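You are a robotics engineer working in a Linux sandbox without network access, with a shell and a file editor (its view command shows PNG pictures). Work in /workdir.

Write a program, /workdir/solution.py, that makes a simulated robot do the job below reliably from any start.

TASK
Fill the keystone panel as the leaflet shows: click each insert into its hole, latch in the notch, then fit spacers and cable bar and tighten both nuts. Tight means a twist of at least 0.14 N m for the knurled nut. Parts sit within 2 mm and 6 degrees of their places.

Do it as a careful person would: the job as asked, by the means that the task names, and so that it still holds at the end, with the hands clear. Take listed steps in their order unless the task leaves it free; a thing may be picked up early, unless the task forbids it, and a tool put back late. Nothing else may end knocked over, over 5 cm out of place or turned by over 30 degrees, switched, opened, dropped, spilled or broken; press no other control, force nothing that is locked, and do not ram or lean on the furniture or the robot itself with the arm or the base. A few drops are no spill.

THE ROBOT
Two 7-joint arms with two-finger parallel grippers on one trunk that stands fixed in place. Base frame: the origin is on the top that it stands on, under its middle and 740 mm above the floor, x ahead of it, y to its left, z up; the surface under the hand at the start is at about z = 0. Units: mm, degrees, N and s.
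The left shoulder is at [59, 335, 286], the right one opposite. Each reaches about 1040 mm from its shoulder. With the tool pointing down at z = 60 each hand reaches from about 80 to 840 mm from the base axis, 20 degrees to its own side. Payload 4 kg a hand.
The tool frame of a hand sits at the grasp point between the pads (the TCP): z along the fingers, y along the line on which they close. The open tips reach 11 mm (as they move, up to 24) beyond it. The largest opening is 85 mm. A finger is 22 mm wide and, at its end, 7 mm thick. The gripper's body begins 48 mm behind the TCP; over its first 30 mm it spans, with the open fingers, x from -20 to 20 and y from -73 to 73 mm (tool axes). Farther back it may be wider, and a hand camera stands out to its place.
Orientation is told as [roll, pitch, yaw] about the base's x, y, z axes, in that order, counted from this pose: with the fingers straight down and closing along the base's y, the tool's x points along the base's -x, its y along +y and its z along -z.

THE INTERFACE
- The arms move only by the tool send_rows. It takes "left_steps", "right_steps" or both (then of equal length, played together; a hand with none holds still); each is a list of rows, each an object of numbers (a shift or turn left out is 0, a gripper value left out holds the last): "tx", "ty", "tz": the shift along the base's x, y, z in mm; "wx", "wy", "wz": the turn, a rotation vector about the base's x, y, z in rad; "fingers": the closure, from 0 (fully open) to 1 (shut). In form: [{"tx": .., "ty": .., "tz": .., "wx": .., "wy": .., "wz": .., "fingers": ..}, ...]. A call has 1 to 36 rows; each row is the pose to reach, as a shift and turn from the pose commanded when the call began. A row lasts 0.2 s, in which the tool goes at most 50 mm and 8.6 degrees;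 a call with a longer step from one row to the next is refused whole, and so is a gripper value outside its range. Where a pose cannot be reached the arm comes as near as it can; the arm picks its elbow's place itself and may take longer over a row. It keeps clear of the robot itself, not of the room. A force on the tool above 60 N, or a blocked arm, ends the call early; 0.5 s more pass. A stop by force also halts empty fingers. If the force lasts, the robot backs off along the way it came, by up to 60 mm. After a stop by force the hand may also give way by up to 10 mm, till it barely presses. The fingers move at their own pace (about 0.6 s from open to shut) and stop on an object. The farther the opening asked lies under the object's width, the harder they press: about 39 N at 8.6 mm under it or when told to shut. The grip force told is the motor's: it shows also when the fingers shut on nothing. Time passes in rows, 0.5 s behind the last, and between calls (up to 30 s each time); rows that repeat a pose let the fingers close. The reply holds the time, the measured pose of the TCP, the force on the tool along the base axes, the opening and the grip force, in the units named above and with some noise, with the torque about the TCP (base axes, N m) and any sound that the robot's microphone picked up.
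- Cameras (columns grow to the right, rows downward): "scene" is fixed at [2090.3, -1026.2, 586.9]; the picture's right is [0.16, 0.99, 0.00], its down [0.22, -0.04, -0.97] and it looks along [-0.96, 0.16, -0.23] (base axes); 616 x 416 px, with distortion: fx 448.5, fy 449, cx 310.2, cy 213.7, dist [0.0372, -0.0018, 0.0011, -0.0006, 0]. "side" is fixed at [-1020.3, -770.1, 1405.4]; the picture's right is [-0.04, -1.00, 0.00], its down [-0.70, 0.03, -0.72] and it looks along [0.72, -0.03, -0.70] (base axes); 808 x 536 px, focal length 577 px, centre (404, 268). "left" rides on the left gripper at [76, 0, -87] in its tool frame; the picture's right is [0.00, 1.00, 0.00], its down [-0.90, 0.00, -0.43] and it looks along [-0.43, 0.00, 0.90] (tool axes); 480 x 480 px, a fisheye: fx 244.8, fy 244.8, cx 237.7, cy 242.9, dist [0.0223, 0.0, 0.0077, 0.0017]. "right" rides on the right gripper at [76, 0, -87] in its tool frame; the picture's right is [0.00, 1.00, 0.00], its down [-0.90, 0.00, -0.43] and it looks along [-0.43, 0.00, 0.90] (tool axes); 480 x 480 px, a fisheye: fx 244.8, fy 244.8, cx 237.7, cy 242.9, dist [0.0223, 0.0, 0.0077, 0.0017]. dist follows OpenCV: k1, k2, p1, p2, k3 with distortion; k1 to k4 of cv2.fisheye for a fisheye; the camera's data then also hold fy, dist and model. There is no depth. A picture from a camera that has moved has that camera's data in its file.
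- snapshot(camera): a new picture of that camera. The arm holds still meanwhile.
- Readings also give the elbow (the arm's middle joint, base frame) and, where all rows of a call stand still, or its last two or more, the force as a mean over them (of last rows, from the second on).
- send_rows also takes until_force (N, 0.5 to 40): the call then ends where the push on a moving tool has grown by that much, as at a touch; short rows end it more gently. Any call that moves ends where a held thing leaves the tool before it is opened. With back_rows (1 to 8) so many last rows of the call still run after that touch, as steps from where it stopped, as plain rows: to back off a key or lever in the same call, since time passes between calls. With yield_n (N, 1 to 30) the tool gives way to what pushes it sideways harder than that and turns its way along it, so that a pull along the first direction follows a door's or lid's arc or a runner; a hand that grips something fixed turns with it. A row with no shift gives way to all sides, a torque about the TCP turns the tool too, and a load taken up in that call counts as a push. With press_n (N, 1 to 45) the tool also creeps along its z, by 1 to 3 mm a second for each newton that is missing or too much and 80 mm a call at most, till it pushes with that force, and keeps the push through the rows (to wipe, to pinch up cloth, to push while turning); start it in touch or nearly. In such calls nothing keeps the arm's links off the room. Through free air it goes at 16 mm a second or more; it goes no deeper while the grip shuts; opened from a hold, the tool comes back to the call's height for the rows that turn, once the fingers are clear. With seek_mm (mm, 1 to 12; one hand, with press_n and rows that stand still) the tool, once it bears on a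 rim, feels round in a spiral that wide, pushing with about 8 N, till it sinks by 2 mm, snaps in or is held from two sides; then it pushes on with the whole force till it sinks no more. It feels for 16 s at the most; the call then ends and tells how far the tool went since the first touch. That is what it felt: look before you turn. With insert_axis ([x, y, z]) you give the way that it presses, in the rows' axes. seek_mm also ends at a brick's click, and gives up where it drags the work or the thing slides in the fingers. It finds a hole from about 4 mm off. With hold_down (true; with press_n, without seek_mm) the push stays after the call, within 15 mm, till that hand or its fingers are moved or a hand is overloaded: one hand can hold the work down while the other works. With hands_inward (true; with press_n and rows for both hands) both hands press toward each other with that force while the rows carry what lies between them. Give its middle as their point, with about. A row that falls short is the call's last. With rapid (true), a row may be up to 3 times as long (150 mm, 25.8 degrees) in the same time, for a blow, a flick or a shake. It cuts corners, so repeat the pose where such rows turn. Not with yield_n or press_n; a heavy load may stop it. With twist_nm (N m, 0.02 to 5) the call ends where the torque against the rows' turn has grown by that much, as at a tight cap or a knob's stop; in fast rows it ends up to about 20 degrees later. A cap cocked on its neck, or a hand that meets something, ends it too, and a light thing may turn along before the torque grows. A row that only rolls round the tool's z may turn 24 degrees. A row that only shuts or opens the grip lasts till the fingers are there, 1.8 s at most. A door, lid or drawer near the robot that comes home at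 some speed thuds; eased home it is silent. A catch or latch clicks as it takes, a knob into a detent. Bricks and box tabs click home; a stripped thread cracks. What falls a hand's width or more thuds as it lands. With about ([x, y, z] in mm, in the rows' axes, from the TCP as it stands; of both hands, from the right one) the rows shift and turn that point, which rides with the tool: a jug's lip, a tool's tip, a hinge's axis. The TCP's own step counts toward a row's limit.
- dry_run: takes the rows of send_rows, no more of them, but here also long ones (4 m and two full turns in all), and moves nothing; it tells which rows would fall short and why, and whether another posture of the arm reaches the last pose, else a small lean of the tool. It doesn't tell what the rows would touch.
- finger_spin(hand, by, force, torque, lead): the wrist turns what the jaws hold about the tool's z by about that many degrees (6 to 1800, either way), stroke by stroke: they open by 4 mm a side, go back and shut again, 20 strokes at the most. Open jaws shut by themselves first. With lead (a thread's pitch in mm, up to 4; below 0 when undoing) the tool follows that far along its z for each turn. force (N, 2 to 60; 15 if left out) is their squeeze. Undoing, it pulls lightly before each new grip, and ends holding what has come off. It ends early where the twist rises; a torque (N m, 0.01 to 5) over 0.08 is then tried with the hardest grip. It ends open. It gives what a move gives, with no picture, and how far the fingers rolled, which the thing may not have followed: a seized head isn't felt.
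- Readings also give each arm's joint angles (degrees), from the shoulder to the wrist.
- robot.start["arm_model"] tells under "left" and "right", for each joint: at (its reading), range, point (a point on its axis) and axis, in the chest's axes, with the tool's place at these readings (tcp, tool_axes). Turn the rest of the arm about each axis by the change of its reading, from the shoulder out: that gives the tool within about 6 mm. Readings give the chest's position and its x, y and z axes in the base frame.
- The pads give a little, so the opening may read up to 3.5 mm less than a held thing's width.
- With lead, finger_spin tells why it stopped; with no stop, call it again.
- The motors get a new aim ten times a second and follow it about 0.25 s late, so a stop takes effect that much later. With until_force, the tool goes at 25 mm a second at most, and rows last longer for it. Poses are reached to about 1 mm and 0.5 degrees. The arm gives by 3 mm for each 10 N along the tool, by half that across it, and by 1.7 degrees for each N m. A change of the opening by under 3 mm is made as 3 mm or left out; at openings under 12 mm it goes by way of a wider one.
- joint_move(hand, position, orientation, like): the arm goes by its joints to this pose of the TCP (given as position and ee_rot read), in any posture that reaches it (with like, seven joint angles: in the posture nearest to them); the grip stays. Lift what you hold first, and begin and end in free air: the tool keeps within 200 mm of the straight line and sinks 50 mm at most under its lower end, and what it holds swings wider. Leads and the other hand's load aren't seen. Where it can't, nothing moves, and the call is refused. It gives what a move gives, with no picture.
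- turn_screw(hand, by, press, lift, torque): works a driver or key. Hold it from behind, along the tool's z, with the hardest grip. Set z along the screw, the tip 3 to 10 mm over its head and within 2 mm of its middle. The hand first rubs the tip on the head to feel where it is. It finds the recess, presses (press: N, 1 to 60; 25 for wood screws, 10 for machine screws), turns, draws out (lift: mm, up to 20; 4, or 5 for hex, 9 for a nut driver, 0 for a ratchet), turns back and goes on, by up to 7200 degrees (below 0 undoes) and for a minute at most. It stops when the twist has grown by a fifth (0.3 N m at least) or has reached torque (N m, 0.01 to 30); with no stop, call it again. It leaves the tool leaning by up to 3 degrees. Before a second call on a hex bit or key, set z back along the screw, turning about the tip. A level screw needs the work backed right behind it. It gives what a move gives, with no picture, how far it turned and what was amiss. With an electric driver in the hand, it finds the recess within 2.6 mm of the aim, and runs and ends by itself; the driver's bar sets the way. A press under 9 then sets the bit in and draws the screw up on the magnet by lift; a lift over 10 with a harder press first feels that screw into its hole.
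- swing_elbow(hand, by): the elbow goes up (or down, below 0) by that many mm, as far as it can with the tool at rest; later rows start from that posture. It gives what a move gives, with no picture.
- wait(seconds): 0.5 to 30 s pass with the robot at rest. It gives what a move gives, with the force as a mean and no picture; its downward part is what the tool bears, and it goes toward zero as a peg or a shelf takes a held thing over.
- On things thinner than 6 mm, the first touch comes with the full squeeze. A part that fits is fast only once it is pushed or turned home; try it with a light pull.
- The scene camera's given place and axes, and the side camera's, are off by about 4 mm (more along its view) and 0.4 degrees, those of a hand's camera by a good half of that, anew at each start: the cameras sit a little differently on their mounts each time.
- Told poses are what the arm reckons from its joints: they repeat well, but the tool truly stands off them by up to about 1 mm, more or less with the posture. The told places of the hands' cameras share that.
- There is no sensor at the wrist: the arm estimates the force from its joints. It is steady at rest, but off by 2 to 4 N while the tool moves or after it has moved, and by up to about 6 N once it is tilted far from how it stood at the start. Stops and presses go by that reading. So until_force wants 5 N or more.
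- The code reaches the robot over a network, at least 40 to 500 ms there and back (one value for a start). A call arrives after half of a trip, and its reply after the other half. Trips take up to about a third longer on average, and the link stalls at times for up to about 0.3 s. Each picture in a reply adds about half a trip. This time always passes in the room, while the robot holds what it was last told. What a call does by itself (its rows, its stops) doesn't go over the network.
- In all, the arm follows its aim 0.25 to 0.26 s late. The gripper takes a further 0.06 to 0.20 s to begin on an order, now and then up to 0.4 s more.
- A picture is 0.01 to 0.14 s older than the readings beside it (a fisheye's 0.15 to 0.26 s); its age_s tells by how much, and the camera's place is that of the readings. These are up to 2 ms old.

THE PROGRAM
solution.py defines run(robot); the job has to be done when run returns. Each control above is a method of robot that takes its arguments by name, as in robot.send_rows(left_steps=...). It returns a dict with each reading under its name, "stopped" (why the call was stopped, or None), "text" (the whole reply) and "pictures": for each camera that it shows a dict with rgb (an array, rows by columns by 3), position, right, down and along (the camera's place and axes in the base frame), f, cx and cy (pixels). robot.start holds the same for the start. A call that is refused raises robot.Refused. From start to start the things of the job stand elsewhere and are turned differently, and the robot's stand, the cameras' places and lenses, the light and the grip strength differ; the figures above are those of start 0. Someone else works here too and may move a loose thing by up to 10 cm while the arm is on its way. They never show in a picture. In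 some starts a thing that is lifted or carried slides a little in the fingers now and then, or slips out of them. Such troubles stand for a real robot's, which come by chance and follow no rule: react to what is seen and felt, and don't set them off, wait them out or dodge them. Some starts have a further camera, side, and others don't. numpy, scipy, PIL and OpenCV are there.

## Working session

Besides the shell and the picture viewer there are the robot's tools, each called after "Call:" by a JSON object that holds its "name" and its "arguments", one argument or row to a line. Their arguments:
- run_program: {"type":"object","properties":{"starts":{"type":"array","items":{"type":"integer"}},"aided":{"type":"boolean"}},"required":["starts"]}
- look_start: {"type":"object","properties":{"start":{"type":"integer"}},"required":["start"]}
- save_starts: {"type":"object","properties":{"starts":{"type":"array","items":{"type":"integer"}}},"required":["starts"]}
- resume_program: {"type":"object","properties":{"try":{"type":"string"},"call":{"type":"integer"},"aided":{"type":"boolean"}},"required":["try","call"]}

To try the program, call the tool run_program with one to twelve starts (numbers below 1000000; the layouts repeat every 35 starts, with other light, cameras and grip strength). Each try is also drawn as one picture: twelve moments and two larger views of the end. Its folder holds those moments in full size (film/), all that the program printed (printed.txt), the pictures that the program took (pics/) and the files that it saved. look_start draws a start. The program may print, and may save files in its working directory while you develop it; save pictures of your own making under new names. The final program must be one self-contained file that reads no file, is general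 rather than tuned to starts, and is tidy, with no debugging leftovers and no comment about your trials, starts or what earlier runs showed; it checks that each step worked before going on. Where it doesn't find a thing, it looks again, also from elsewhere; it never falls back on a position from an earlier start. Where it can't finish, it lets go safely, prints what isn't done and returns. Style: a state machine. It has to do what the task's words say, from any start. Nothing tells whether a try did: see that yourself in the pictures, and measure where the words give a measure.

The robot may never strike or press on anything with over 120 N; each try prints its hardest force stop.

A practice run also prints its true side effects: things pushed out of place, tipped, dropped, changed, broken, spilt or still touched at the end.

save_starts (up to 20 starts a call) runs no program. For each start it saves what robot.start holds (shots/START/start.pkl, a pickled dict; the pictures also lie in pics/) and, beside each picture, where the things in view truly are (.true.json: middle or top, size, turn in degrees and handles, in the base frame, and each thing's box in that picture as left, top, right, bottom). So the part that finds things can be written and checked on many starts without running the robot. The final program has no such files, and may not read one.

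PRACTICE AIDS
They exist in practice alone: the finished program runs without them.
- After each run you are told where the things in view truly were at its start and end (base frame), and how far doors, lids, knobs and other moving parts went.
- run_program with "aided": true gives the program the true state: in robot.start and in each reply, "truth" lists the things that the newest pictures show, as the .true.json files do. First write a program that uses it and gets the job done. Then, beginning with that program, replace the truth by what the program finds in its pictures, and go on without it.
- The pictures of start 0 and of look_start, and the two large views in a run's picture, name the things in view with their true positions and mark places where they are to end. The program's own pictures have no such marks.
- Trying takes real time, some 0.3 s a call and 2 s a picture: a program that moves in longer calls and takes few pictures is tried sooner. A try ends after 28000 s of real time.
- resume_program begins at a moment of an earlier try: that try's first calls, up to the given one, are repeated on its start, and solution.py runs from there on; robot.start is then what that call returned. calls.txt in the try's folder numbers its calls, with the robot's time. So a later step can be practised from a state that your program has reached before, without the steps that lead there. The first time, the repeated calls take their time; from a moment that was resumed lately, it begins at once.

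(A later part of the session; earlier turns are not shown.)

```bash
cd /workdir && ls -la src dev && wc -l src/*.py dev/tail.py && cat build.sh
```

```text
dev:
total 140
drwxr-xr-x 2 agent agent 4096 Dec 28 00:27 .
drwxr-xr-x 8 agent agent 4096 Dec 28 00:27 ..
-rw-r--r-- 1 agent agent 3003 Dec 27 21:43 ba.py
-rw-r--r-- 1 agent agent 4177 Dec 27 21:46 base.py
-rw-r--r-- 1 agent agent 4288 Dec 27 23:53 cal.pkl
-rw-r--r-- 1 agent agent 2762 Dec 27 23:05 collect.py
-rw-r--r-- 1 agent agent  719 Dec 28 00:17 conv.py
-rw-r--r-- 1 agent agent  789 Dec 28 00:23 dbg.py
-rw-r--r-- 1 agent agent  552 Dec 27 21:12 e1.py
-rw-r--r-- 1 agent agent 1305 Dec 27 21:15 e2.py
-rw-r--r-- 1 agent agent 1189 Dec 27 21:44 e3.py
-rw-r--r-- 1 agent agent  473 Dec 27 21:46 e4.py
-rw-r--r-- 1 agent agent  561 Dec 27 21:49 e5.py
-rw-r--r-- 1 agent agent 1757 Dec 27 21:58 e6.py
-rw-r--r-- 1 agent agent  379 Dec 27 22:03 e7.py
-rw-r--r-- 1 agent agent 1013 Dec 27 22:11 e8.py
-rw-r--r-- 1 agent agent 1337 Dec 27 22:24 e9.py
-rw-r--r-- 1 agent agent 1682 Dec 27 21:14 geo.py
-rw-r--r-- 1 agent agent 2500 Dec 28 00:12 load.py
-rw-r--r-- 1 agent agent  776 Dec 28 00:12 mast.py
-rw-r--r-- 1 agent agent  176 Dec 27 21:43 mount2.npy
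-rw-r--r-- 1 agent agent 1661 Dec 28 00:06 odd.py
-rw-r--r-- 1 agent agent 8419 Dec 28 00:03 parts.pkl
-rw-r--r-- 1 agent agent  400 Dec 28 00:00 show.py
-rw-r--r-- 1 agent agent 2296 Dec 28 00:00 stats.py
-rw-r--r-- 1 agent agent 1065 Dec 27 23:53 t_panel.py
-rw-r--r-- 1 agent agent 1744 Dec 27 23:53 t_parts.py
-rw-r--r-- 1 agent agent 2797 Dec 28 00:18 t_plan.py
-rw-r--r-- 1 agent agent  994 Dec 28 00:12 t_survey.py
-rw-r--r-- 1 agent agent 2340 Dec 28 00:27 tail.py
-rw-r--r-- 1 agent agent  896 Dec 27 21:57 tri.py

src:
total 116
drwxr-xr-x 2 agent agent  4096 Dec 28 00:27 .
drwxr-xr-x 8 agent agent  4096 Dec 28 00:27 ..
-rw-r--r-- 1 agent agent  5192 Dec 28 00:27 00_geometry.py
-rw-r--r-- 1 agent agent  2644 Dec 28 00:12 10_fixture.py
-rw-r--r-- 1 agent agent  9487 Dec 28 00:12 12_shapes.py
-rw-r--r-- 1 agent agent  5342 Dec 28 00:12 20_camera.py
-rw-r--r-- 1 agent agent  4734 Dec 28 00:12 22_fitting.py
-rw-r--r-- 1 agent agent  2198 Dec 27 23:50 24_panel.py
-rw-r--r-- 1 agent agent  6522 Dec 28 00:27 26_parts.py
-rw-r--r-- 1 agent agent  4693 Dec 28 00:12 28_survey.py
-rw-r--r-- 1 agent agent 15702 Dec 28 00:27 40_arm.py
-rw-r--r-- 1 agent agent 11807 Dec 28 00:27 50_plan.py
-rw-r--r-- 1 agent agent 19820 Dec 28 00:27 60_job.py
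  135 src/00_geometry.py
   47 src/10_fixture.py
  171 src/12_shapes.py
  109 src/20_camera.py
   81 src/22_fitting.py
   40 src/24_panel.py
  141 src/26_parts.py
   97 src/28_survey.py
  319 src/40_arm.py
  206 src/50_plan.py
  402 src/60_job.py
   48 dev/tail.py
 1796 total
#!/bin/bash
# ./build.sh dev -> logging build; ./build.sh -> clean build
cd /workdir
if [ "$1" = dev ]; then cat src/*.py dev/tail.py $2 > solution.py; else cat src/*.py | grep -v '# dev$' > solution.py; fi
python -c "compile(open('solution.py').read(),'s','exec')" && wc -l solution.py
```

```bash
cd /workdir && cat src/00_geometry.py src/10_fixture.py src/12_shapes.py
```

```text
"""Fills the keystone panel: eight inserts, two spacers, the cable bar and two knurled nuts.

Units are mm, degrees and N. The panel frame has its origin on the table under the middle of the row
of holes, x along the row from hole 1 to hole 8 and y away from the notches. A hand's stance is
(x, y, z, yaw, tilt): its fingers always close horizontally, and a positive tilt turns its camera upward.
"""
import itertools
from dataclasses import dataclass, replace
from enum import Enum, auto

import cv2
import numpy as np
from scipy.spatial.transform import Rotation


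# ---------------------------------------------------------------- geometry

UP = np.array([0.0, 0.0, 1.0])


def wrap(angle):
    return (angle + 180.0) % 360.0 - 180.0


def unit(vectors):
    vectors = np.asarray(vectors, float)
    return vectors / np.maximum(np.linalg.norm(vectors, axis=-1, keepdims=True), 1e-9)


def dot(a, b):
    return np.sum(a * b, axis=-1)


def angle_between(a, b):
    return np.degrees(np.arccos(np.clip(dot(unit(a), unit(b)), -1, 1)))


def heading(vectors):
    return np.degrees(np.arctan2(vectors[..., 1], vectors[..., 0]))


def turn(x=0.0, y=0.0, z=0.0):
    """The rotation about x, then y, then z."""
    return Rotation.from_euler("xyz", [x, y, z], degrees=True).as_matrix()


def grid(*axes):
    """All combinations of the given values, one to a row."""
    return np.stack(np.meshgrid(*axes, indexing="ij"), -1).reshape(-1, len(axes)).astype(float)


class Pose:
    """A rigid placement: the columns of R are its axes and p is its origin."""

    def __init__(self, R=np.eye(3), p=(0, 0, 0)):
        self.R, self.p = np.asarray(R, float), np.asarray(p, float)

    def __call__(self, points):
        return np.asarray(points, float) @ self.R.T + self.p

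    def __matmul__(self, other):
        return Pose(self.R @ other.R, self(other.p))

    @property
    def inverse(self):
        return Pose(self.R.T, -self.R.T @ self.p)

    @property
    def yaw(self):
        return heading(self.R[:, 0])

    def nudged(self, step, pivot=(0, 0, 0)):
        """Shifted by step[:3] and turned about a point of its own by step[3:], both in the outer axes."""
        R = Rotation.from_rotvec(np.radians(step[3:])).as_matrix() @ self.R
        return Pose(R, self(pivot) + step[:3] - R @ pivot)

    def angle_to(self, other):
        return np.degrees(Rotation.from_matrix(self.R @ other.R.T).magnitude())


class Box:
    """A box given by its spans along the axes of a frame."""

    def __init__(self, xs, ys, zs, frame=Pose()):
        low, high = np.sort([xs, ys, zs]).T
        self.pose, self.half = frame @ Pose(p=(low + high) / 2), (high - low) / 2

    def placed(self, frame):
        return Box(*zip(-self.half, self.half), frame @ self.pose)

    def corners(self):
        return self.pose(grid((-1, 1), (-1, 1), (-1, 1)) * self.half)

    def pieces(self, size):
        """The corners of pieces that are no larger than the size."""
        counts = np.ceil(2 * self.half / size).astype(int)
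        cells = grid(*map(range, counts))[:, None] + grid((0, 1), (0, 1), (0, 1))
        return self.pose((2 * cells / counts - 1) * self.half)

    def skin(self, spacing):
        """Points all over the surface."""
        points = grid(*[np.linspace(-1, 1, int(np.ceil(2 * h / spacing)) + 1) for h in self.half])
        return self.pose(points[np.abs(points).max(1) == 1] * self.half)


class Room:
    """Boxes that the hand has to keep clear of."""

    def __init__(self, boxes):
        self.axes = np.array([box.pose.R for box in boxes], np.float32)
        self.middle = np.array([box.pose.p for box in boxes], np.float32)
        self.half = np.array([box.half for box in boxes], np.float32)
        self.span = np.einsum("kij,kj->ki", np.abs(self.axes), self.half)

    def distance(self, points, limit=30.0):
        """Each point's distance from the nearest box up to the limit, negative inside of one."""
        points = np.asarray(points, np.float32)
        flat = points.reshape(-1, 3)
        result = np.full(len(flat), limit, np.float32)
        low, high = self.middle - self.span - limit, self.middle + self.span + limit
        for k in np.flatnonzero((low < flat.max(0)).all(1) & (high > flat.min(0)).all(1)):
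            near = np.flatnonzero(flat[:, 2] < high[k, 2])
            x, y, z = np.abs(self.axes[k].T @ (flat[near] - self.middle[k]).T) - self.half[k][:, None]
            outside = np.sqrt(np.maximum(x, 0) ** 2 + np.maximum(y, 0) ** 2 + np.maximum(z, 0) ** 2)
            result[near] = np.minimum(result[near], outside + np.minimum(np.maximum(np.maximum(x, y), z), 0))
        return result.reshape(points.shape[:-1])

    def hide(self, eye, points):
        """Which of the points are hidden from the eye."""
        starts = np.einsum("kji,kj->ki", self.axes, eye - self.middle)[:, :, None]
        rates = self.axes.transpose(0, 2, 1) @ (points - eye).T.astype(np.float32)
        rates[rates == 0] = 1e-9
        middle, half = -starts / rates, np.abs(self.half[:, :, None] / rates)
        entry, leaving = (middle - half).max(1), (middle + half).min(1)
        return ((entry < leaving) & (entry < 0.985) & (leaving > 0)).any(0)


# ---------------------------------------------------------------- the work board and what stands round it

BOARD_TOP = 14.0
BOARD_XS, BOARD_YS = (-290, 290), (-38, 162)
PLATE_TOP, FRAME_TOP, STUD_TOP = 16.0, 24.0, 68.0
HOLE_XS = 24.0 * (np.arange(8) - 3.5)
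STUD_XS = (-112.0, 112.0)
BAR_REST_TOP = 23.0

MAST = [Box((-51, 51), (-14, 14), (0, 50), Pose(turn(z=yaw))) for yaw in range(0, 180, 30)] \
    + [Box((-25, 25), (-25, 25), (50, 92)), Box((-105, 74), (-24, 24), (92, 115)), Box((-150, 22), (-20, 20), (115, 900))]
ROBOT_BOXES = MAST + [Box((10, 110), (280 * side, 380 * side), (0, 340)) for side in (-1, 1)]
TABLE = Box((-2000, 2000), (-2000, 2000), (-100, 0))
LEAFLET = Box((-265, 235), (0, 300), (0, 300), Pose(turn(x=-27), (0, 168, 0)))
HOLDER = [Box((-82, 82), (22.8 * side, 29 * side), (0, 24)) for side in (-1, 1)] \
    + [Box((127.5 * side, 134 * side), (-16, 16), (0, 24)) for side in (-1, 1)] \
    + [Box((65.5 * side, 74.5 * side), (116, 156), (0, BAR_REST_TOP)) for side in (-1, 1)]
PANEL = [Box((-127, 127), (-22, 22), (0, PLATE_TOP)), Box((-100, 100), (-19, 15.2), (0, FRAME_TOP))] \
    + [Box((x - 2.5, x + 2.5), (-2.5, 2.5), (0, STUD_TOP)) for x in STUD_XS]
PEGS = [Box((x - 3, x + 3), (-13, -7), (0, 29)) for x in (190, 245)]
BOARD = Box(BOARD_XS, BOARD_YS, (0, BOARD_TOP))


def fixed_boxes(panel):
    """Everything that stays where it is, in the base frame."""
    return [TABLE] + ROBOT_BOXES + [box.placed(panel) for box in [BOARD, LEAFLET] + HOLDER + PANEL + PEGS]


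def ground_height(panel, points):
    """The height of the board or the table under the points."""
    x, y, _ = np.moveaxis(panel.inverse(points), -1, 0)
    return BOARD_TOP * ((BOARD_XS[0] < x) & (x < BOARD_XS[1]) & (BOARD_YS[0] < y) & (y < BOARD_YS[1]))


def scenery(panel):
    """What may be taken for a part in a picture, as pieces with their paints; None stands for any paint."""
    rim = [Box((x - 0.3, x + 0.3), BOARD_YS, (11, BOARD_TOP)) for x in BOARD_XS] \
        + [Box(BOARD_XS, (y - 0.3, y + 0.3), (11, BOARD_TOP)) for y in BOARD_YS]
    gap = [Box((x - 0.3, x + 0.3), BOARD_YS, (0, 11)) for x in BOARD_XS] \
        + [Box(BOARD_XS, (y - 0.3, y + 0.3), (0, 11)) for y in BOARD_YS]
    sheet = Box((-265, 235), (0, 1), (0, 300), Pose(turn(x=-27), (0, 172, 0)))
    groups = [(HOLDER, ("orange",)), (PANEL + PEGS, ("black", "pale", "metal")), (rim, ("pale", "metal")),
              (gap, ("black",)), ([sheet], None)]
    return [(np.vstack([box.placed(panel).pieces(45) for box in boxes]), paints) for boxes, paints in groups] \
        + [(np.vstack([box.pieces(80) for box in ROBOT_BOXES]), ("black", "pale", "metal"))]


# ---------------------------------------------------------------- what things look like

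# A colour is (lightness, red against green, blue against green): logarithms, counted from the board's.
# A paint is a lightness range, a tint and how far the tint may stray; shade pales a tint toward the board's.
PAINTS = {
    "board": ((-1.0, 0.5), (0.0, 0.0), 0.035), "wood": ((-0.9, 0.7), (0.26, -0.2), 0.055),
    "blue": ((-1.2, 0.1), (-0.33, 0.65), 0.16), "green": ((-1.3, 0.1), (-0.57, -0.66), 0.16),
    "yellow": ((-1.0, 0.3), (0.3, -1.3), 0.16), "orange": ((-1.1, 0.2), (0.82, -0.65), 0.13),
    "red": ((-1.4, 0.0), (1.19, 0.0), 0.16), "purple": ((-1.1, 0.2), (0.61, 0.78), 0.16),
    "gold": ((-1.0, 0.3), (0.38, -0.75), 0.13), "black": ((-3.0, -0.65), (0.1, 0.05), 0.07),
    "pale": ((-0.5, 0.9), (0.11, 0.0), 0.055), "cream": ((-0.4, 0.9), (0.12, 0.0), 0.055),
    "metal": ((-0.4, 0.9), (0.1, 0.04), 0.05), "mirror": ((-0.8, 0.7), (0.15, -0.05), 0.11),
    "hole": ((-3.0, -0.3), (0.08, 0.0), 0.1), "bore": ((-3.0, -0.7), (0.14, 0.0), 0.12),
}
TELLING = {"mirror": 0.3, "bore": 4.0, "hole": 2.0}


def likeness(colours, paint):
    """How well each colour fits the paint, from 0 to 1."""
    (darkest, lightest), tint, stray = PAINTS[paint]
    tint, light = np.array(tint, np.float32), colours[..., 0]
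    depth = np.clip(colours[..., 1:] @ tint / max(tint @ tint, 1e-6), 0.65 if stray > 0.125 else 1.0, 1.3)
    off = ((colours[..., 1] - depth * tint[0]) ** 2 + (colours[..., 2] - depth * tint[1]) ** 2) / stray ** 2
    return np.exp(-0.5 * (off + (np.maximum(np.maximum(darkest - light, light - lightest), 0) / 0.15) ** 2))


class Prism:
    """A convex outline, counterclockwise, drawn out along z."""

    def __init__(self, outline, zs, paint):
        self.outline, self.zs, self.paint = np.array(outline, float), zs, paint
        self.sides = np.roll(self.outline, -1, 0) - self.outline
        walls = unit(np.c_[self.sides[:, 1], -self.sides[:, 0], np.zeros(len(outline))])
        self.normals = np.vstack([walls, -UP, UP])
        self.offsets = np.r_[dot(walls[:, :2], self.outline), -zs[0], zs[1]]

    def edges(self, spacing):
        """Yields points on the edges: place, direction and the normals of the two faces that meet there."""
        def shares(length):
            count = max(1, round(length / spacing))
            return (np.arange(count) + 0.5) / count
        low, high = self.zs
        for k, (corner, side) in enumerate(zip(self.outline, self.sides)):
            for z, end in ((low, -UP), (high, UP)) if high - low > 0.5 else ((high, UP), (low, -UP))[:1 + (low < 0)]:
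                for share in shares(np.linalg.norm(side)):
                    yield np.r_[corner + share * side, z], np.r_[side, 0], self.normals[k], end
            for share in shares(high - low) if high - low > 0.5 else ():
                yield np.r_[corner, low + share * (high - low)], UP, self.normals[:-2][k - 1], self.normals[k]


def block(xs, ys, zs, paint):
    (left, right), (front, back) = sorted(xs), sorted(ys)
    return Prism([(left, front), (right, front), (right, back), (left, back)], zs, paint)


def disc(radius, zs, paint, x=0.0, sides=20):
    angles = np.arange(sides) * 2 * np.pi / sides
    return Prism(np.c_[x + radius * np.cos(angles), radius * np.sin(angles)], zs, paint)


class Shape:
    """Painted prisms, with points on their edges."""

    def __init__(self, prisms, spacing=1.6):
        self.prisms = prisms
        self.normals = np.vstack([prism.normals for prism in prisms] + [np.zeros(3)])
        self.paints = np.array([prism.paint for prism in prisms for _ in prism.normals] + [""])
        self.palette = set(self.paints_at(Pose())[:-1])
        edges = np.array([edge for prism in prisms for edge in prism.edges(spacing)])
        self.points, self.directions, self.faces = edges[:, 0], unit(edges[:, 1]), edges[:, 2:]

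    def paints_at(self, pose):
        """The faces' paints: bare steel looks grey where it faces up, and mirrors the ground elsewhere."""
        steel = np.where(self.normals @ pose.R[2] > 0.45, "metal", "mirror")
        return np.where(self.paints == "steel", steel, self.paints)

    def cast(self, eye, rays):
        """The depth and the face at which each ray first meets the shape; -1 is the face of a miss."""
        depth, face, first = np.full(len(rays), np.inf), np.full(len(rays), -1), 0
        for prism in self.prisms:
            rates = prism.normals @ rays.T
            rates[rates == 0] = 1e-9
            hits = (prism.offsets - prism.normals @ eye)[:, None] / rates
            entries = np.where(rates < 0, hits, -np.inf)
            entry = entries.max(0)
            nearer = (entry < np.where(rates > 0, hits, np.inf).min(0)) & (entry < depth) & (entry > 0)
            depth[nearer], face[nearer] = entry[nearer], first + entries[:, nearer].argmax(0)
            first += len(prism.normals)
        return depth, face

    def outline(self, pose, eye):
        """The edge points seen from the eye: places, ways across the edge, paints on either side, weights."""
        eye = pose.inverse(eye)
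        facing = dot(self.faces, (eye - self.points)[:, None]) > 0
        smooth = dot(self.faces[:, 0], self.faces[:, 1]) > 0.8
        seen = np.where(smooth, facing.sum(1) == 1, facing.any(1))
        points, sights = self.points[seen], self.points[seen] - eye
        across = unit(np.cross(self.directions[seen], sights))
        depths, faces = self.cast(eye, unit(np.vstack([sights - 0.25 * across, sights + 0.25 * across])))
        depths, faces = depths.reshape(2, -1), faces.reshape(2, -1)
        paints = self.paints_at(pose)[faces]
        crease = dot(*self.normals[faces]) < 0.8
        weights = np.where(paints[0] != paints[1], 1.0, 0.4 * crease)
        weights *= np.where((paints == "mirror").any(0) & (paints == "").any(0), 0.4, 1.0) + (paints == "bore").any(0)
        keep = (np.abs(depths.min(0) - np.linalg.norm(sights, axis=1)) < 2.5) & (weights > 0)
        return pose(points[keep]), across[keep] @ pose.R.T, paints[:, keep], weights[keep]


def insert_shape(paint, height, latch_paint, extras):
    """An insert stands on its nose at the origin, with its latch toward -y."""
    return Shape([block((-7, 7), (-8, 8), (0, 8.5), paint), block((-8.3, 8.3), (-9.8, 9.8), (8.5, height), paint),
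                  block((-3.8, 3.8), (-12.3, -9.8), (8.5, 20.5), latch_paint)] + extras)


def jack_shape(paint):
    teeth = [block((4.7 * side, 8.3 * side), (-9.8, 9.8), (29.6, 33.8), paint) for side in (-1, 1)]
    return insert_shape(paint, 29.6, "pale", teeth + [block((-5.5, 5.5), (-3.8, 4.2), (-0.05, 0), "black")])


COAX = insert_shape("pale", 22, "black", [disc(5.6, (22, 25), "gold", sides=6), disc(4.6, (25, 34), "gold", sides=14),
                                          disc(3.4, (34, 34.05), "pale", sides=14)])
BLANK = insert_shape("black", 22, "pale", [])
SPACER = Shape([disc(7, (0, 40), "cream"), disc(3.1, (-0.05, 0), "hole", sides=12),
                disc(3.1, (40, 40.05), "hole", sides=12)])
NUT = Shape([disc(5, (0, 5), "steel", sides=16), disc(9.3, (5, 15), "steel", sides=28),
             disc(2.5, (-0.05, 0), "bore", sides=12), disc(2.5, (15, 15.05), "bore", sides=12)])
BAR = Shape([block((-122, 122), (-8, 8), (0, 6), "metal")]
            + [disc(3.3, (6, 6.05), "hole", x=x, sides=12) for x in STUD_XS], spacing=4)
FRAME = Shape([block((-127, 127), (-22, 22), (PLATE_TOP - 0.1, PLATE_TOP), "black"),
               block((-100.1, 100.1), (-19, 15.2), (FRAME_TOP - 0.1, FRAME_TOP), "pale")]
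              + [block((115.5 * a, 124 * a), (13 * b, 19 * b), (PLATE_TOP, PLATE_TOP + 0.02), "board")
                 for a in (-1, 1) for b in (-1, 1)]
              + [block((x - w, x + w), ys, (FRAME_TOP, FRAME_TOP + 0.02), "hole")
                 for x in HOLE_XS for w, ys in ((7.35, (-8.07, 8.07)), (4, (-10.8, -8.07)))], spacing=4)


@dataclass(frozen=True)
class Kind:
    """A sort of loose part. Its z runs from the end that goes down, and its body is centred on z."""
    name: str
    shape: Shape
    paint: str
    size: tuple
    body: tuple         # the stretch of z that fingers can hold
    tips: float         # the z of the fingertips while it is fitted
    mouth: float        # the height at which it meets its hole or stud
    is_round: bool = False

    @property
    def middle(self):
        return np.array([0, 0, self.size[2] / 2])

    def box(self, pose, margin=0.0):
        points = self.shape.points
        return Box(*zip(points.min(0) - margin, points.max(0) + margin), pose)

    def core(self):
        """Points that the pads ought to cover."""
        half = (2.5, 2.5) if self.is_round else np.array(self.size[:2]) / 2 - 1
        return grid(np.linspace(-half[0], half[0], 5), np.linspace(-half[1], half[1], 5), np.linspace(*self.body, 9))


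INSERT_KINDS = [Kind(f"{paint} jack", jack_shape(paint), paint, (16.6, 20, 34), (9, 31), 22, FRAME_TOP)
                for paint in ("blue", "green", "yellow", "orange", "red", "purple")]
INSERT_KINDS.insert(3, Kind("coax coupler", COAX, "pale", (16.6, 20, 34), (9, 22), 12, FRAME_TOP))
INSERT_KINDS.append(Kind("blanking insert", BLANK, "black", (16.6, 20, 22), (9, 22), 12, FRAME_TOP))
SPACER_KIND = Kind("spacer", SPACER, "pale", (14, 14, 40), (4, 36), 22, STUD_TOP, True)
BAR_KIND = Kind("cable bar", BAR, "pale", (244, 16, 6), (0, 6), -1.5, STUD_TOP)
NUT_KIND = Kind("nut", NUT, "pale", (20, 20, 15), (5, 15), 4.5, STUD_TOP, True)
```

```bash
cd /workdir && cat src/20_camera.py src/22_fitting.py src/24_panel.py src/26_parts.py src/28_survey.py
```

```text
# ---------------------------------------------------------------- pictures

PITCH = np.radians(25.5)
CAMERA_MOUNT = Pose([[0, -np.cos(PITCH), -np.sin(PITCH)], [1, 0, 0], [0, -np.sin(PITCH), np.cos(PITCH)]],
                    (75.7, 0, -87.1))
OPEN_GAP, TIP = 85.0, 24.2
TO_COLOUR = np.array([[1 / 3, 1, 0], [1 / 3, -1, -1], [1 / 3, 0, 1]], np.float32)
WOOD = np.array([0.18, 0.25, -0.19])


def tip_length(gap):
    return np.interp(gap, (21, 34, 60, 85), (TIP, 23.2, 19.0, 11.3))


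def finger_boxes(gap, tip):
    """The fingers in the tool frame, from the tips back to the hand."""
    inner = gap / 2
    return [Box((-width, width), (side * inner, side * (inner + depth)), zs)
            for width, depth, zs in ((11, 7, (tip - 9, tip)), (11, 13.5, (tip - 34, tip - 9)),
                                     (16, 26, (tip - 52, tip - 32)), (20, min(45, 75 - inner), (-48, tip - 52)))
            for side in (-1, 1)]


def told_camera(picture):
    axes = np.column_stack([picture["right"], picture["down"], picture["along"]])
    return Pose(Rotation.from_matrix(axes).as_matrix(), picture["position"])


def pick(image, pixels):
    """The image's values at pixel positions of any shape."""
    flat = pixels.reshape(-1, 2).astype(np.float32)
    rows = np.pad(flat, ((0, -len(flat) % 256 + 256), (0, 0))).reshape(-1, 256, 2)
    values = cv2.remap(image, rows, None, cv2.INTER_LINEAR)
    return values.reshape(-1, *image.shape[2:])[:len(flat)].reshape(pixels.shape[:-1] + image.shape[2:])


class View:
    """A picture from a hand's fisheye camera, with the pose of the tool that it was taken from."""

    def __init__(self, picture, tool, mount, gap):
        self.rgb, self.tool, self.mount = np.ascontiguousarray(picture["rgb"]), tool, mount
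        self.focal = np.array([picture["f"], picture.get("fy", picture["f"])])
        self.centre = np.array([picture["cx"], picture["cy"]])
        self.bend = np.r_[np.asarray(picture["dist"], float)[::-1], 1.0]
        self.balance, self.scenery = np.zeros(3, np.float32), []
        self.free = cv2.circle(np.zeros(self.rgb.shape[:2], np.uint8), self.centre.astype(int).tolist(), 275, 255, -1)
        self.free[:2] = self.free[365:] = self.free[:, :2] = self.free[:, -2:] = 0
        for box in finger_boxes(gap, tip_length(gap)):
            hull = cv2.convexHull(self.project(tool(box.skin(12))).round().astype(np.int32))
            cv2.polylines(cv2.fillConvexPoly(self.free, hull, 0), [hull], True, 0, 7)

    @property
    def camera(self):
        return self.tool @ self.mount

    def project(self, points):
        q = self.camera.inverse(points)
        off_axis = np.hypot(q[..., 0], q[..., 1])
        angle = np.arctan2(off_axis, q[..., 2])
        scale = angle * np.polyval(self.bend, np.minimum(angle * angle, 2.0)) / np.maximum(off_axis, 1e-9)
        return self.centre + self.focal * q[..., :2] * scale[..., None]

    def shows(self, pixels):
        return pick(self.free, pixels) > 250

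    def colours(self, rgb):
        return np.log(rgb.astype(np.float32) + 8) @ TO_COLOUR - self.balance

    def sample(self, points):
        """The colours at the points, and which of them are in sight."""
        pixels = self.project(points)
        return self.colours(pick(self.rgb, pixels)), self.shows(pixels)

    def balanced(self, panel, others=()):
        """Takes the board and the table as the measure of exposure and colour cast, and marks known things."""
        points = panel(grid(np.arange(-360, 361, 12), np.arange(-130, 161, 12), [0]))
        points[:, 2] = ground_height(panel, points)
        self.balance[:] = 0
        colours, seen = self.sample(points)
        seen &= angle_between(self.camera.p - points, UP) < 60
        if seen.sum() > 20:
            self.balance[:] = np.median((colours - WOOD * (points[:, 2:] == 0))[seen], axis=0)
        self.scenery = [(self.mask(pieces), paints) for pieces, paints in [*scenery(panel), *others]]
        return self

    def mask(self, pieces):
        """Where the pieces show in the picture."""
        mask = np.zeros_like(self.free)
        ahead = (self.camera.inverse(pieces)[..., 2] > 0).all(1)
        for corners in self.project(pieces[ahead]).round().astype(np.int32):
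            cv2.fillConvexPoly(mask, cv2.convexHull(corners), 255)
        return cv2.dilate(mask, np.ones((5, 5), np.uint8))

    def gains(self, points, paints):
        """For each paint: the logarithm of the odds that it shows at the points rather than the background."""
        pixels = self.project(points)
        colours, seen = self.colours(pick(self.rgb, pixels)), self.shows(pixels)
        background = np.maximum(np.maximum(likeness(colours, "board"), likeness(colours, "wood")), 0.08)
        covered = np.zeros(seen.shape, bool)
        for mask, own_paints in self.scenery:
            inside = pick(mask, pixels) > 127
            covered |= inside
            for paint in own_paints or [None]:
                background[inside] = np.maximum(background[inside], likeness(colours[inside], paint) if paint else 1)
        gains = {paint: np.clip(np.log((likeness(colours, paint) + 0.02) / background), -1.5, 1.5) for paint in paints}
        return {paint: np.where(covered, np.maximum(gain, -0.3), gain) * seen * TELLING.get(paint, 1)
                for paint, gain in gains.items()}, seen


# ---------------------------------------------------------------- fitting shapes to pictures

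class Evidence:
    """For each edge point of a posed shape: how much the picture looks like that edge, at steps across it."""

    def __init__(self, view, shape, pose, reach, screens, pivot=(0, 0, 0)):
        eye = view.camera.p
        points, across, paints, weights = shape.outline(pose, eye)
        pixels = view.project(points)
        keep = view.shows(pixels)
        if screens is not None:
            keep &= ~screens.hide(eye, points)
        points, across, paints, pixels = points[keep], across[keep], paints[:, keep], pixels[keep]
        self.weights, self.offsets = weights[keep], np.arange(-reach, reach + 0.1, 0.5)

        rates = (view.project(points[:, None] + 0.1 * np.eye(3)) - pixels[:, None]) * 10
        along = np.einsum("nij,ni->nj", rates, np.cross(across, points - eye))
        normals = unit(along[:, ::-1] * [1, -1])
        gradients = dot(rates, normals[:, None])
        sign = np.sign(dot(gradients, across))[:, None]
        normals, gradients = normals * sign, gradients * sign
        self.by_pose = np.hstack([gradients, np.radians(np.cross(points - pose(pivot), gradients))])
        self.by_mount = -np.hstack([gradients @ view.tool.R,
                                    np.radians(np.cross(points - eye, gradients)) @ view.tool.R])

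        lines = pixels[:, None] + normals[:, None] * np.arange(-reach - 2, reach + 2.1, 0.5)[:, None]
        rgb = pick(view.rgb, lines).astype(np.float32)
        before, after = (rgb[:, 1:-7] + rgb[:, 0:-8]) / 2, (rgb[:, 7:-1] + rgb[:, 8:]) / 2
        slope = np.linalg.norm(rgb[:, 5:-3] + rgb[:, 6:-2] - rgb[:, 3:-5] - rgb[:, 2:-6], axis=-1) / 3
        contrast = slope / (rgb[:, 4:-4].mean(-1) + 30)
        crest = slope / (cv2.dilate(slope, np.ones((1, 7))) + 1e-3) if len(slope) else slope
        self.profiles = contrast ** 2 / (contrast ** 2 + 0.07 ** 2) * crest ** 6 * view.shows(lines[:, 4:-4])
        for own, other, colours in zip(paints, paints[::-1], (view.colours(before), view.colours(after))):
            for paint in np.unique(paints[paints != ""]):
                self.profiles[own == paint] *= 0.25 + 0.75 * likeness(colours[own == paint], paint) ** 0.5
                outside = (own == "") & (other == paint) & (paint != "mirror")
                self.profiles[outside] *= 1 - 0.7 * likeness(colours[outside], paint)

    def support(self):
        """How well each edge point is borne out where it is."""
        return (self.profiles * np.exp(-0.5 * (self.offsets / 0.9) ** 2)).max(1, initial=0)


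def settle(evidence, rates, spreads, strayed, blurs):
    """The step that draws the edge points onto the edges, held back by how far each figure is expected to stray."""
    profiles, weights = np.vstack([e.profiles for e in evidence]), np.concatenate([e.weights for e in evidence])
    offsets, step, stiffness = evidence[0].offsets, np.zeros(len(spreads)), np.diag(1 / spreads ** 2)
    for blur in blurs:
        pulls = profiles * np.exp(-0.5 * ((offsets - (rates @ step)[:, None]) / blur) ** 2)
        mass = pulls.sum(1)
        trust = weights * mass / (mass + 0.5) / (1 + blur ** 2)
        aims = pulls @ offsets / (mass + 1e-9)
        step = np.linalg.solve((rates.T * trust) @ rates + stiffness, rates.T @ (trust * aims) - stiffness @ strayed)
    return step


def fit(views, shape, pose, spreads, reaches=(7, 4, 3), screens=None, pivot=(0, 0, 0), axes=np.eye(3),
        mount_spreads=None):
    """Moves the shape onto its edges in the views; spreads tell how far it may be off along and about the axes.

    With mount_spreads their camera's mount is fitted too.
    """
    spreads = np.r_[spreads, () if mount_spreads is None else mount_spreads]
    strayed, axes = np.zeros(len(spreads)), np.kron(np.eye(2), axes)
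    for reach in reaches:
        evidence = [Evidence(view, shape, pose, reach, screens, pivot) for view in views]
        rates = np.vstack([np.hstack([e.by_pose @ axes, e.by_mount]) for e in evidence])[:, :len(spreads)]
        step = settle(evidence, rates, spreads, strayed, np.geomspace(reach / 2, 0.8, 10))
        pose, strayed = pose.nudged(axes @ step[:6], pivot), strayed + step
        for view in views if mount_spreads is not None else ():
            view.mount = view.mount.nudged(step[6:])
    return pose


def edge_support(views, shape, pose, screens=None):
    """The share of the shape's edges that the views bear out, and how many edge points are in sight."""
    evidence = [Evidence(view, shape, pose, 2, screens) for view in views]
    total = sum(e.weights.sum() for e in evidence)
    return sum(e.weights @ e.support() for e in evidence) / max(total, 1), total


# ---------------------------------------------------------------- finding the panel

def board_picture(scale):
    """The board from above, square and with the panel's origin in the middle."""
    size = int(720 / scale) | 1
    picture = np.full((size, size, 3), (190, 150, 105), np.uint8)
    for boxes, rgb in (([BOARD], (125, 135, 122)), (PANEL[:1], (45, 45, 45)), (HOLDER, (215, 95, 35)),
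                       (PANEL[1:2], (215, 210, 200)),
                       ([Box((x - 7, x + 7), (-8, 8), (0, 1)) for x in HOLE_XS], (70, 75, 70))):
        for box in boxes:
            corners = np.round(16 * (box.corners()[:, :2] / scale + size // 2)).astype(np.int32)
            cv2.fillConvexPoly(picture, cv2.convexHull(corners), rgb, cv2.LINE_AA, 4)
    return np.log(picture.astype(np.float32) + 8) @ TO_COLOUR


def local_contrast(colours, seen):
    """Colours counted from their surroundings, which takes out exposure and colour cast."""
    seen = seen.astype(np.float32)[..., None]
    around = cv2.GaussianBlur(colours * seen, (0, 0), 5) / (cv2.GaussianBlur(seen, (0, 0), 5)[..., None] + 1e-3)
    return np.clip((colours - around) * np.float32([1, 2, 2]), -0.6, 0.6) * seen


def spot_panel(view, scale=4.0):
    """The likeliest place of the panel in a picture from high up."""
    steps = np.arange(-160, 160) * scale
    points = grid(steps, steps, [20]).reshape(len(steps), -1, 3)[..., [1, 0, 2]] + [350, -200, 0]
    colours, seen = view.sample(points)
    contrast = local_contrast(colours, seen & (angle_between(view.camera.p - points, UP) < 58))
    model = board_picture(scale)
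    model, middle = local_contrast(model, np.ones(model.shape[:2])), len(model) // 2
    best = (-np.inf, None)
    for yaw in range(0, 360, 3):
        turned = cv2.warpAffine(model, cv2.getRotationMatrix2D((middle, middle), -yaw, 1), model.shape[:2])
        match = cv2.filter2D(contrast[..., 0], -1, turned[..., 0]) + cv2.filter2D(contrast[..., 1], -1, turned[..., 1]) \
            + cv2.filter2D(contrast[..., 2], -1, turned[..., 2])
        if match.max() > best[0]:
            best = (match.max(), Pose(turn(z=yaw), points.reshape(-1, 3)[match.argmax()] * [1, 1, 0]))
    return best[1]


# ---------------------------------------------------------------- telling how a part lies

class Patch:
    """A square of a view round a point, seen straight on, with the gains of a shape's paints."""

    def __init__(self, view, shape, point, size, step):
        self.shape, self.eye, self.point, self.step = shape, view.camera.p, point, step
        sight = unit(point - self.eye)
        right = unit(np.cross(view.camera.R[:, 1], sight))
        self.axes = np.array([np.cross(sight, right), right])
        steps = np.arange(-(size // (2 * step)), size // (2 * step) + 1) * step
        points = point + grid(steps, steps).reshape(len(steps), -1, 2) @ self.axes
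        self.rays = unit(points - self.eye)
        self.gains, _ = view.gains(points, shape.palette)

    def paints(self, pose, border=0):
        rays = self.rays[border:len(self.rays) - border, border:len(self.rays) - border]
        faces = self.shape.cast(pose.inverse(self.eye), rays.reshape(-1, 3) @ pose.R)[1]
        return self.shape.paints_at(pose)[faces].reshape(rays.shape[:2])

    def gain(self, pose):
        """The summed gain of the posed shape, and the area that it covers."""
        paints = self.paints(pose)
        return (sum(gain[paints == paint].sum() for paint, gain in self.gains.items()) * self.step ** 2,
                np.sum(paints != "") * self.step ** 2)

    def shifted_gains(self, pose, shifts, border):
        """The summed gain of the posed shape for each of the shifts."""
        paints = self.paints(pose, border)
        total = sum(cv2.matchTemplate(gain.astype(np.float32), np.float32(paints == paint), cv2.TM_CCORR)
                    for paint, gain in self.gains.items())
        return pick(total, np.clip(border + shifts @ self.axes[::-1].T / self.step, 0, 2 * border)) * self.step ** 2


def attitudes(kind, leaning):
    """The ways that a part can rest on level ground, or lean on something."""
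    if kind.is_round:
        tilts = (25, 65, 115, 150) if leaning else (0, 46, 90, 180) if kind is NUT_KIND else (0, 90)
        return [turn(y=tilt, z=yaw) for tilt in tilts for yaw in (range(0, 360, 20) if tilt % 180 else [0])]
    if leaning:
        lies = [(tilt, roll) for tilt in (25, 58, 122, 155) for roll in (0, 90, 180, 270)] \
            + [(90, roll) for roll in range(30, 360, 30) if roll % 90]
    else:
        lies = [(0, 0), (180, 0), (90, 0), (90, 90), (90, 180), (90, 270)]
    return [turn(y=tilt, z=yaw) @ turn(z=roll) for tilt, roll in lies for yaw in range(0, 360, 20)]


def drop(kind, attitude):
    """How high a part's middle is above its lowest point."""
    return -((kind.shape.points - kind.middle) @ attitude[2]).min()


def about_middle(kind, attitude, middle):
    return Pose(attitude, middle - attitude @ kind.middle)


@dataclass
class Sighting:
    pose: Pose
    score: float
    edges: float
    fill: float
    lead: float = np.inf


def first_guesses(views, kind, spot, panel, leaning, count):
    """The poses near the spot in which the part's colours best match the views."""
    step, border = 1.6, 9
    size = np.linalg.norm(kind.size) + 2 * border * step
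    patches = [Patch(view, kind.shape, spot, size, step) for view in views]
    places = spot + grid(np.arange(-12, 12.1, 1.5), np.arange(-12, 12.1, 1.5), [0])
    levels = sorted(set(ground_height(panel, spot + grid((-16, 0, 16), (-16, 0, 16), [0]))))
    if leaning:
        levels = np.unique(np.r_[levels, levels[0] + 4])
    guesses = []
    for attitude in attitudes(kind, leaning):
        middles = np.vstack([places * [1, 1, 0] + UP * (level + drop(kind, attitude)) for level in levels])
        pose = about_middle(kind, attitude, spot)
        gains = sum(patch.shifted_gains(pose, middles - spot, border) for patch in patches)
        guesses.append((gains.max(), about_middle(kind, attitude, middles[gains.argmax()])))
    chosen = []
    for _, pose in sorted(guesses, key=lambda guess: -guess[0]):
        if len(chosen) < count and all(difference(kind, pose, other) > 28 for other in chosen):
            chosen.append(pose)
    return chosen


def difference(kind, a, b):
    """The angle between two poses of a part, apart from what its symmetry hides."""
    if not kind.is_round:
        return a.angle_to(b)
    angle = angle_between(a.R[:, 2], b.R[:, 2])
    return min(angle, 180 - angle) if kind is SPACER_KIND else angle


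def patches_of(views, kind, pose):
    size = np.linalg.norm(kind.size) + 12
    return [Patch(view, kind.shape, pose(kind.middle), size, max(0.8, size / 120)) for view in views]


def judge(views, kind, pose, patches, screens):
    gain, area = np.sum([patch.gain(pose) for patch in patches], axis=0)
    edges, _ = edge_support(views, kind.shape, pose, screens)
    return Sighting(pose, gain / len(views) + 600 * edges, edges, gain / max(area, 1))


def fit_part(views, kind, pose, spreads, reaches=(7, 4, 3), screens=None, axes=np.eye(3)):
    return fit(views, kind.shape, pose, spreads, reaches, screens, kind.middle, axes)


def refitted(views, kind, pose, spreads, screens):
    pose = fit_part(views, kind, pose, spreads, screens=screens)
    return judge(views, kind, pose, patches_of(views, kind, pose), screens)


RESTING, FREE = (4, 4, 0.6, 1.5, 1.5, 15), (4, 4, 4, 15, 15, 15)


def identify(views, kind, spot, panel, screens=None, roughly=False):
    """How a part near the spot lies, and by what score that leads the next best reading of the views."""
    sightings = []
    for leaning in (False, True):
        poses = first_guesses(views, kind, spot, panel, leaning, 2 if roughly else 6)
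        if not leaning:
            patches = patches_of(views, kind, poses[0])
        for pose in poses:
            pose = fit_part(views, kind, pose, FREE if leaning else RESTING, (4, 3) if roughly else (7, 4, 3), screens)
            sightings.append(judge(views, kind, pose, patches, screens))
            sightings[-1].score += 0 if leaning else 25
        if roughly:
            break
        best = max(sightings, key=lambda sighting: sighting.score)
        freed = fit_part(views, kind, best.pose, FREE, screens=screens)
        sightings.append(judge(views, kind, freed, patches, screens))
        if freed.angle_to(best.pose) < 7 and best.edges > 0.33 and best.fill > 0.3:
            break
    best = max(sightings, key=lambda sighting: sighting.score)
    rivals = [other.score for other in sightings if difference(kind, best.pose, other.pose) > 25]
    return replace(best, lead=best.score - max(rivals, default=0))


# ---------------------------------------------------------------- finding the parts

def paint_maps(views, panel, places, paints, heights):
    """For each paint: how strongly the views agree that it stands over each of the places."""
    ground, maps = ground_height(panel, places)[..., None] * UP, {}
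    for height in heights:
        points = places + ground + height * UP
        sums, weights = {paint: 0.0 for paint in paints}, 0.05
        for view in views:
            offsets = view.camera.p - points
            weight = np.clip(2.2 - np.hypot(offsets[..., 0], offsets[..., 1]) / offsets[..., 2] * 1.5, 0, 1)
            near = weight > 0
            if near.any():
                gains, seen = view.gains(points[near], paints)
                weight[near] *= seen
                weights = weights + weight
                for paint in paints:
                    spread = np.zeros(weight.shape)
                    spread[near] = gains[paint]
                    sums[paint] = sums[paint] + spread * weight
        for paint in paints:
            blurred = cv2.GaussianBlur((sums[paint] - 0.05) / weights, (0, 0), 1.5)
            maps[paint] = np.maximum(maps.get(paint, -np.inf), blurred)
    return maps


def peaks(strength, places, count):
    """The places of the highest peaks, at least 20 mm apart."""
    strength, found = strength.copy(), []
    while len(found) < count and strength.max() > 0.1:
        found.append(places.reshape(-1, 3)[strength.argmax()])
        strength[np.linalg.norm(places - found[-1], axis=-1) < 20] = -np.inf
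    return found


SURVEY_STEP = 2.5


def survey_places(panel):
    xs, ys = np.arange(-450, 451, SURVEY_STEP), np.arange(-215, 200, SURVEY_STEP)
    return panel(grid(xs, ys, [0]).reshape(len(xs), -1, 3))


def views_of(views, spot, count):
    """The views that show the spot best."""
    views = [view for view in views if view.shows(view.project(spot + grid((-12, 12), (-12, 12), [0]))).all()]
    return sorted(views, key=lambda view: np.linalg.norm((view.camera.p - spot) * [1.5, 1.5, 1]))[:count]


def find_bar(views, panel, screens):
    """The cable bar's pose, or None."""
    places = survey_places(panel)
    strength = np.maximum(paint_maps(views, panel, places, ["pale"], (6, 15))["pale"], -0.3).astype(np.float32)
    steps = np.arange(-50, 51) * SURVEY_STEP
    offsets, matches = grid(steps, steps, [0]).reshape(len(steps), -1, 3), {}
    for yaw in range(-90, 90, 2):
        along, across, _ = np.abs(np.moveaxis(offsets @ turn(z=yaw), -1, 0))
        strip = np.float32((along < 122) & (across < 7))
        match = cv2.filter2D(strength, -1, strip / strip.sum())
        matches[match.max()] = yaw, places.reshape(-1, 3)[match.argmax()]
    yaw, place = matches[max(matches)]
    sightings = []
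    for height in (BAR_REST_TOP, ground_height(panel, place)):
        pose = Pose(panel.R @ turn(z=yaw), place + UP * height)
        near = views_of(views, pose.p, 5)
        if near:
            pose = fit_part(near, BAR_KIND, pose, (8, 8, 1, 0.5, 0.5, 3), (9, 6, 4, 3), screens)
            sightings.append(judge(near, BAR_KIND, pose, patches_of(near, BAR_KIND, pose), screens))
    best = max(sightings, key=lambda sighting: sighting.score, default=None)
    return best.pose if best and best.edges > 0.25 else None


def find_small_parts(views, panel, kinds, screens):
    """A pose or None for each of the kinds."""
    places = survey_places(panel)
    paints = {kind.paint for kind in kinds}
    maps = paint_maps(views, panel, places, paints - {"pale"}, [12]) \
        | paint_maps(views, panel, places, paints & {"pale"}, (8, 15, 28))
    claims = []
    for kind in set(kinds):
        count = sum(other.paint == kind.paint for other in kinds) + {"pale": 3, "black": 2}.get(kind.paint, 0)
        for place in peaks(maps[kind.paint], places, count):
            spot = place + UP * (ground_height(panel, place) + 10)
            near = views_of(views, spot, 4)
            if near:
                claims.append((kind, identify(near, kind, spot, panel, screens, roughly=True)))
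    poses, taken = [None] * len(kinds), []
    for kind, sighting in sorted(claims, key=lambda claim: -claim[1].score):
        middle = sighting.pose(kind.middle)
        vacant = [k for k, other in enumerate(kinds) if other is kind and poses[k] is None]
        log('claim', kind.name, panel.inverse(middle).round(), round(sighting.score), round(sighting.edges, 2), round(sighting.fill, 2), level=2)  # dev
        if vacant and sighting.fill > 0.1 and all(np.linalg.norm((middle - other)[:2]) > 15 for other in taken):
            poses[vacant[0]] = sighting.pose
            taken.append(middle)
    return poses
```

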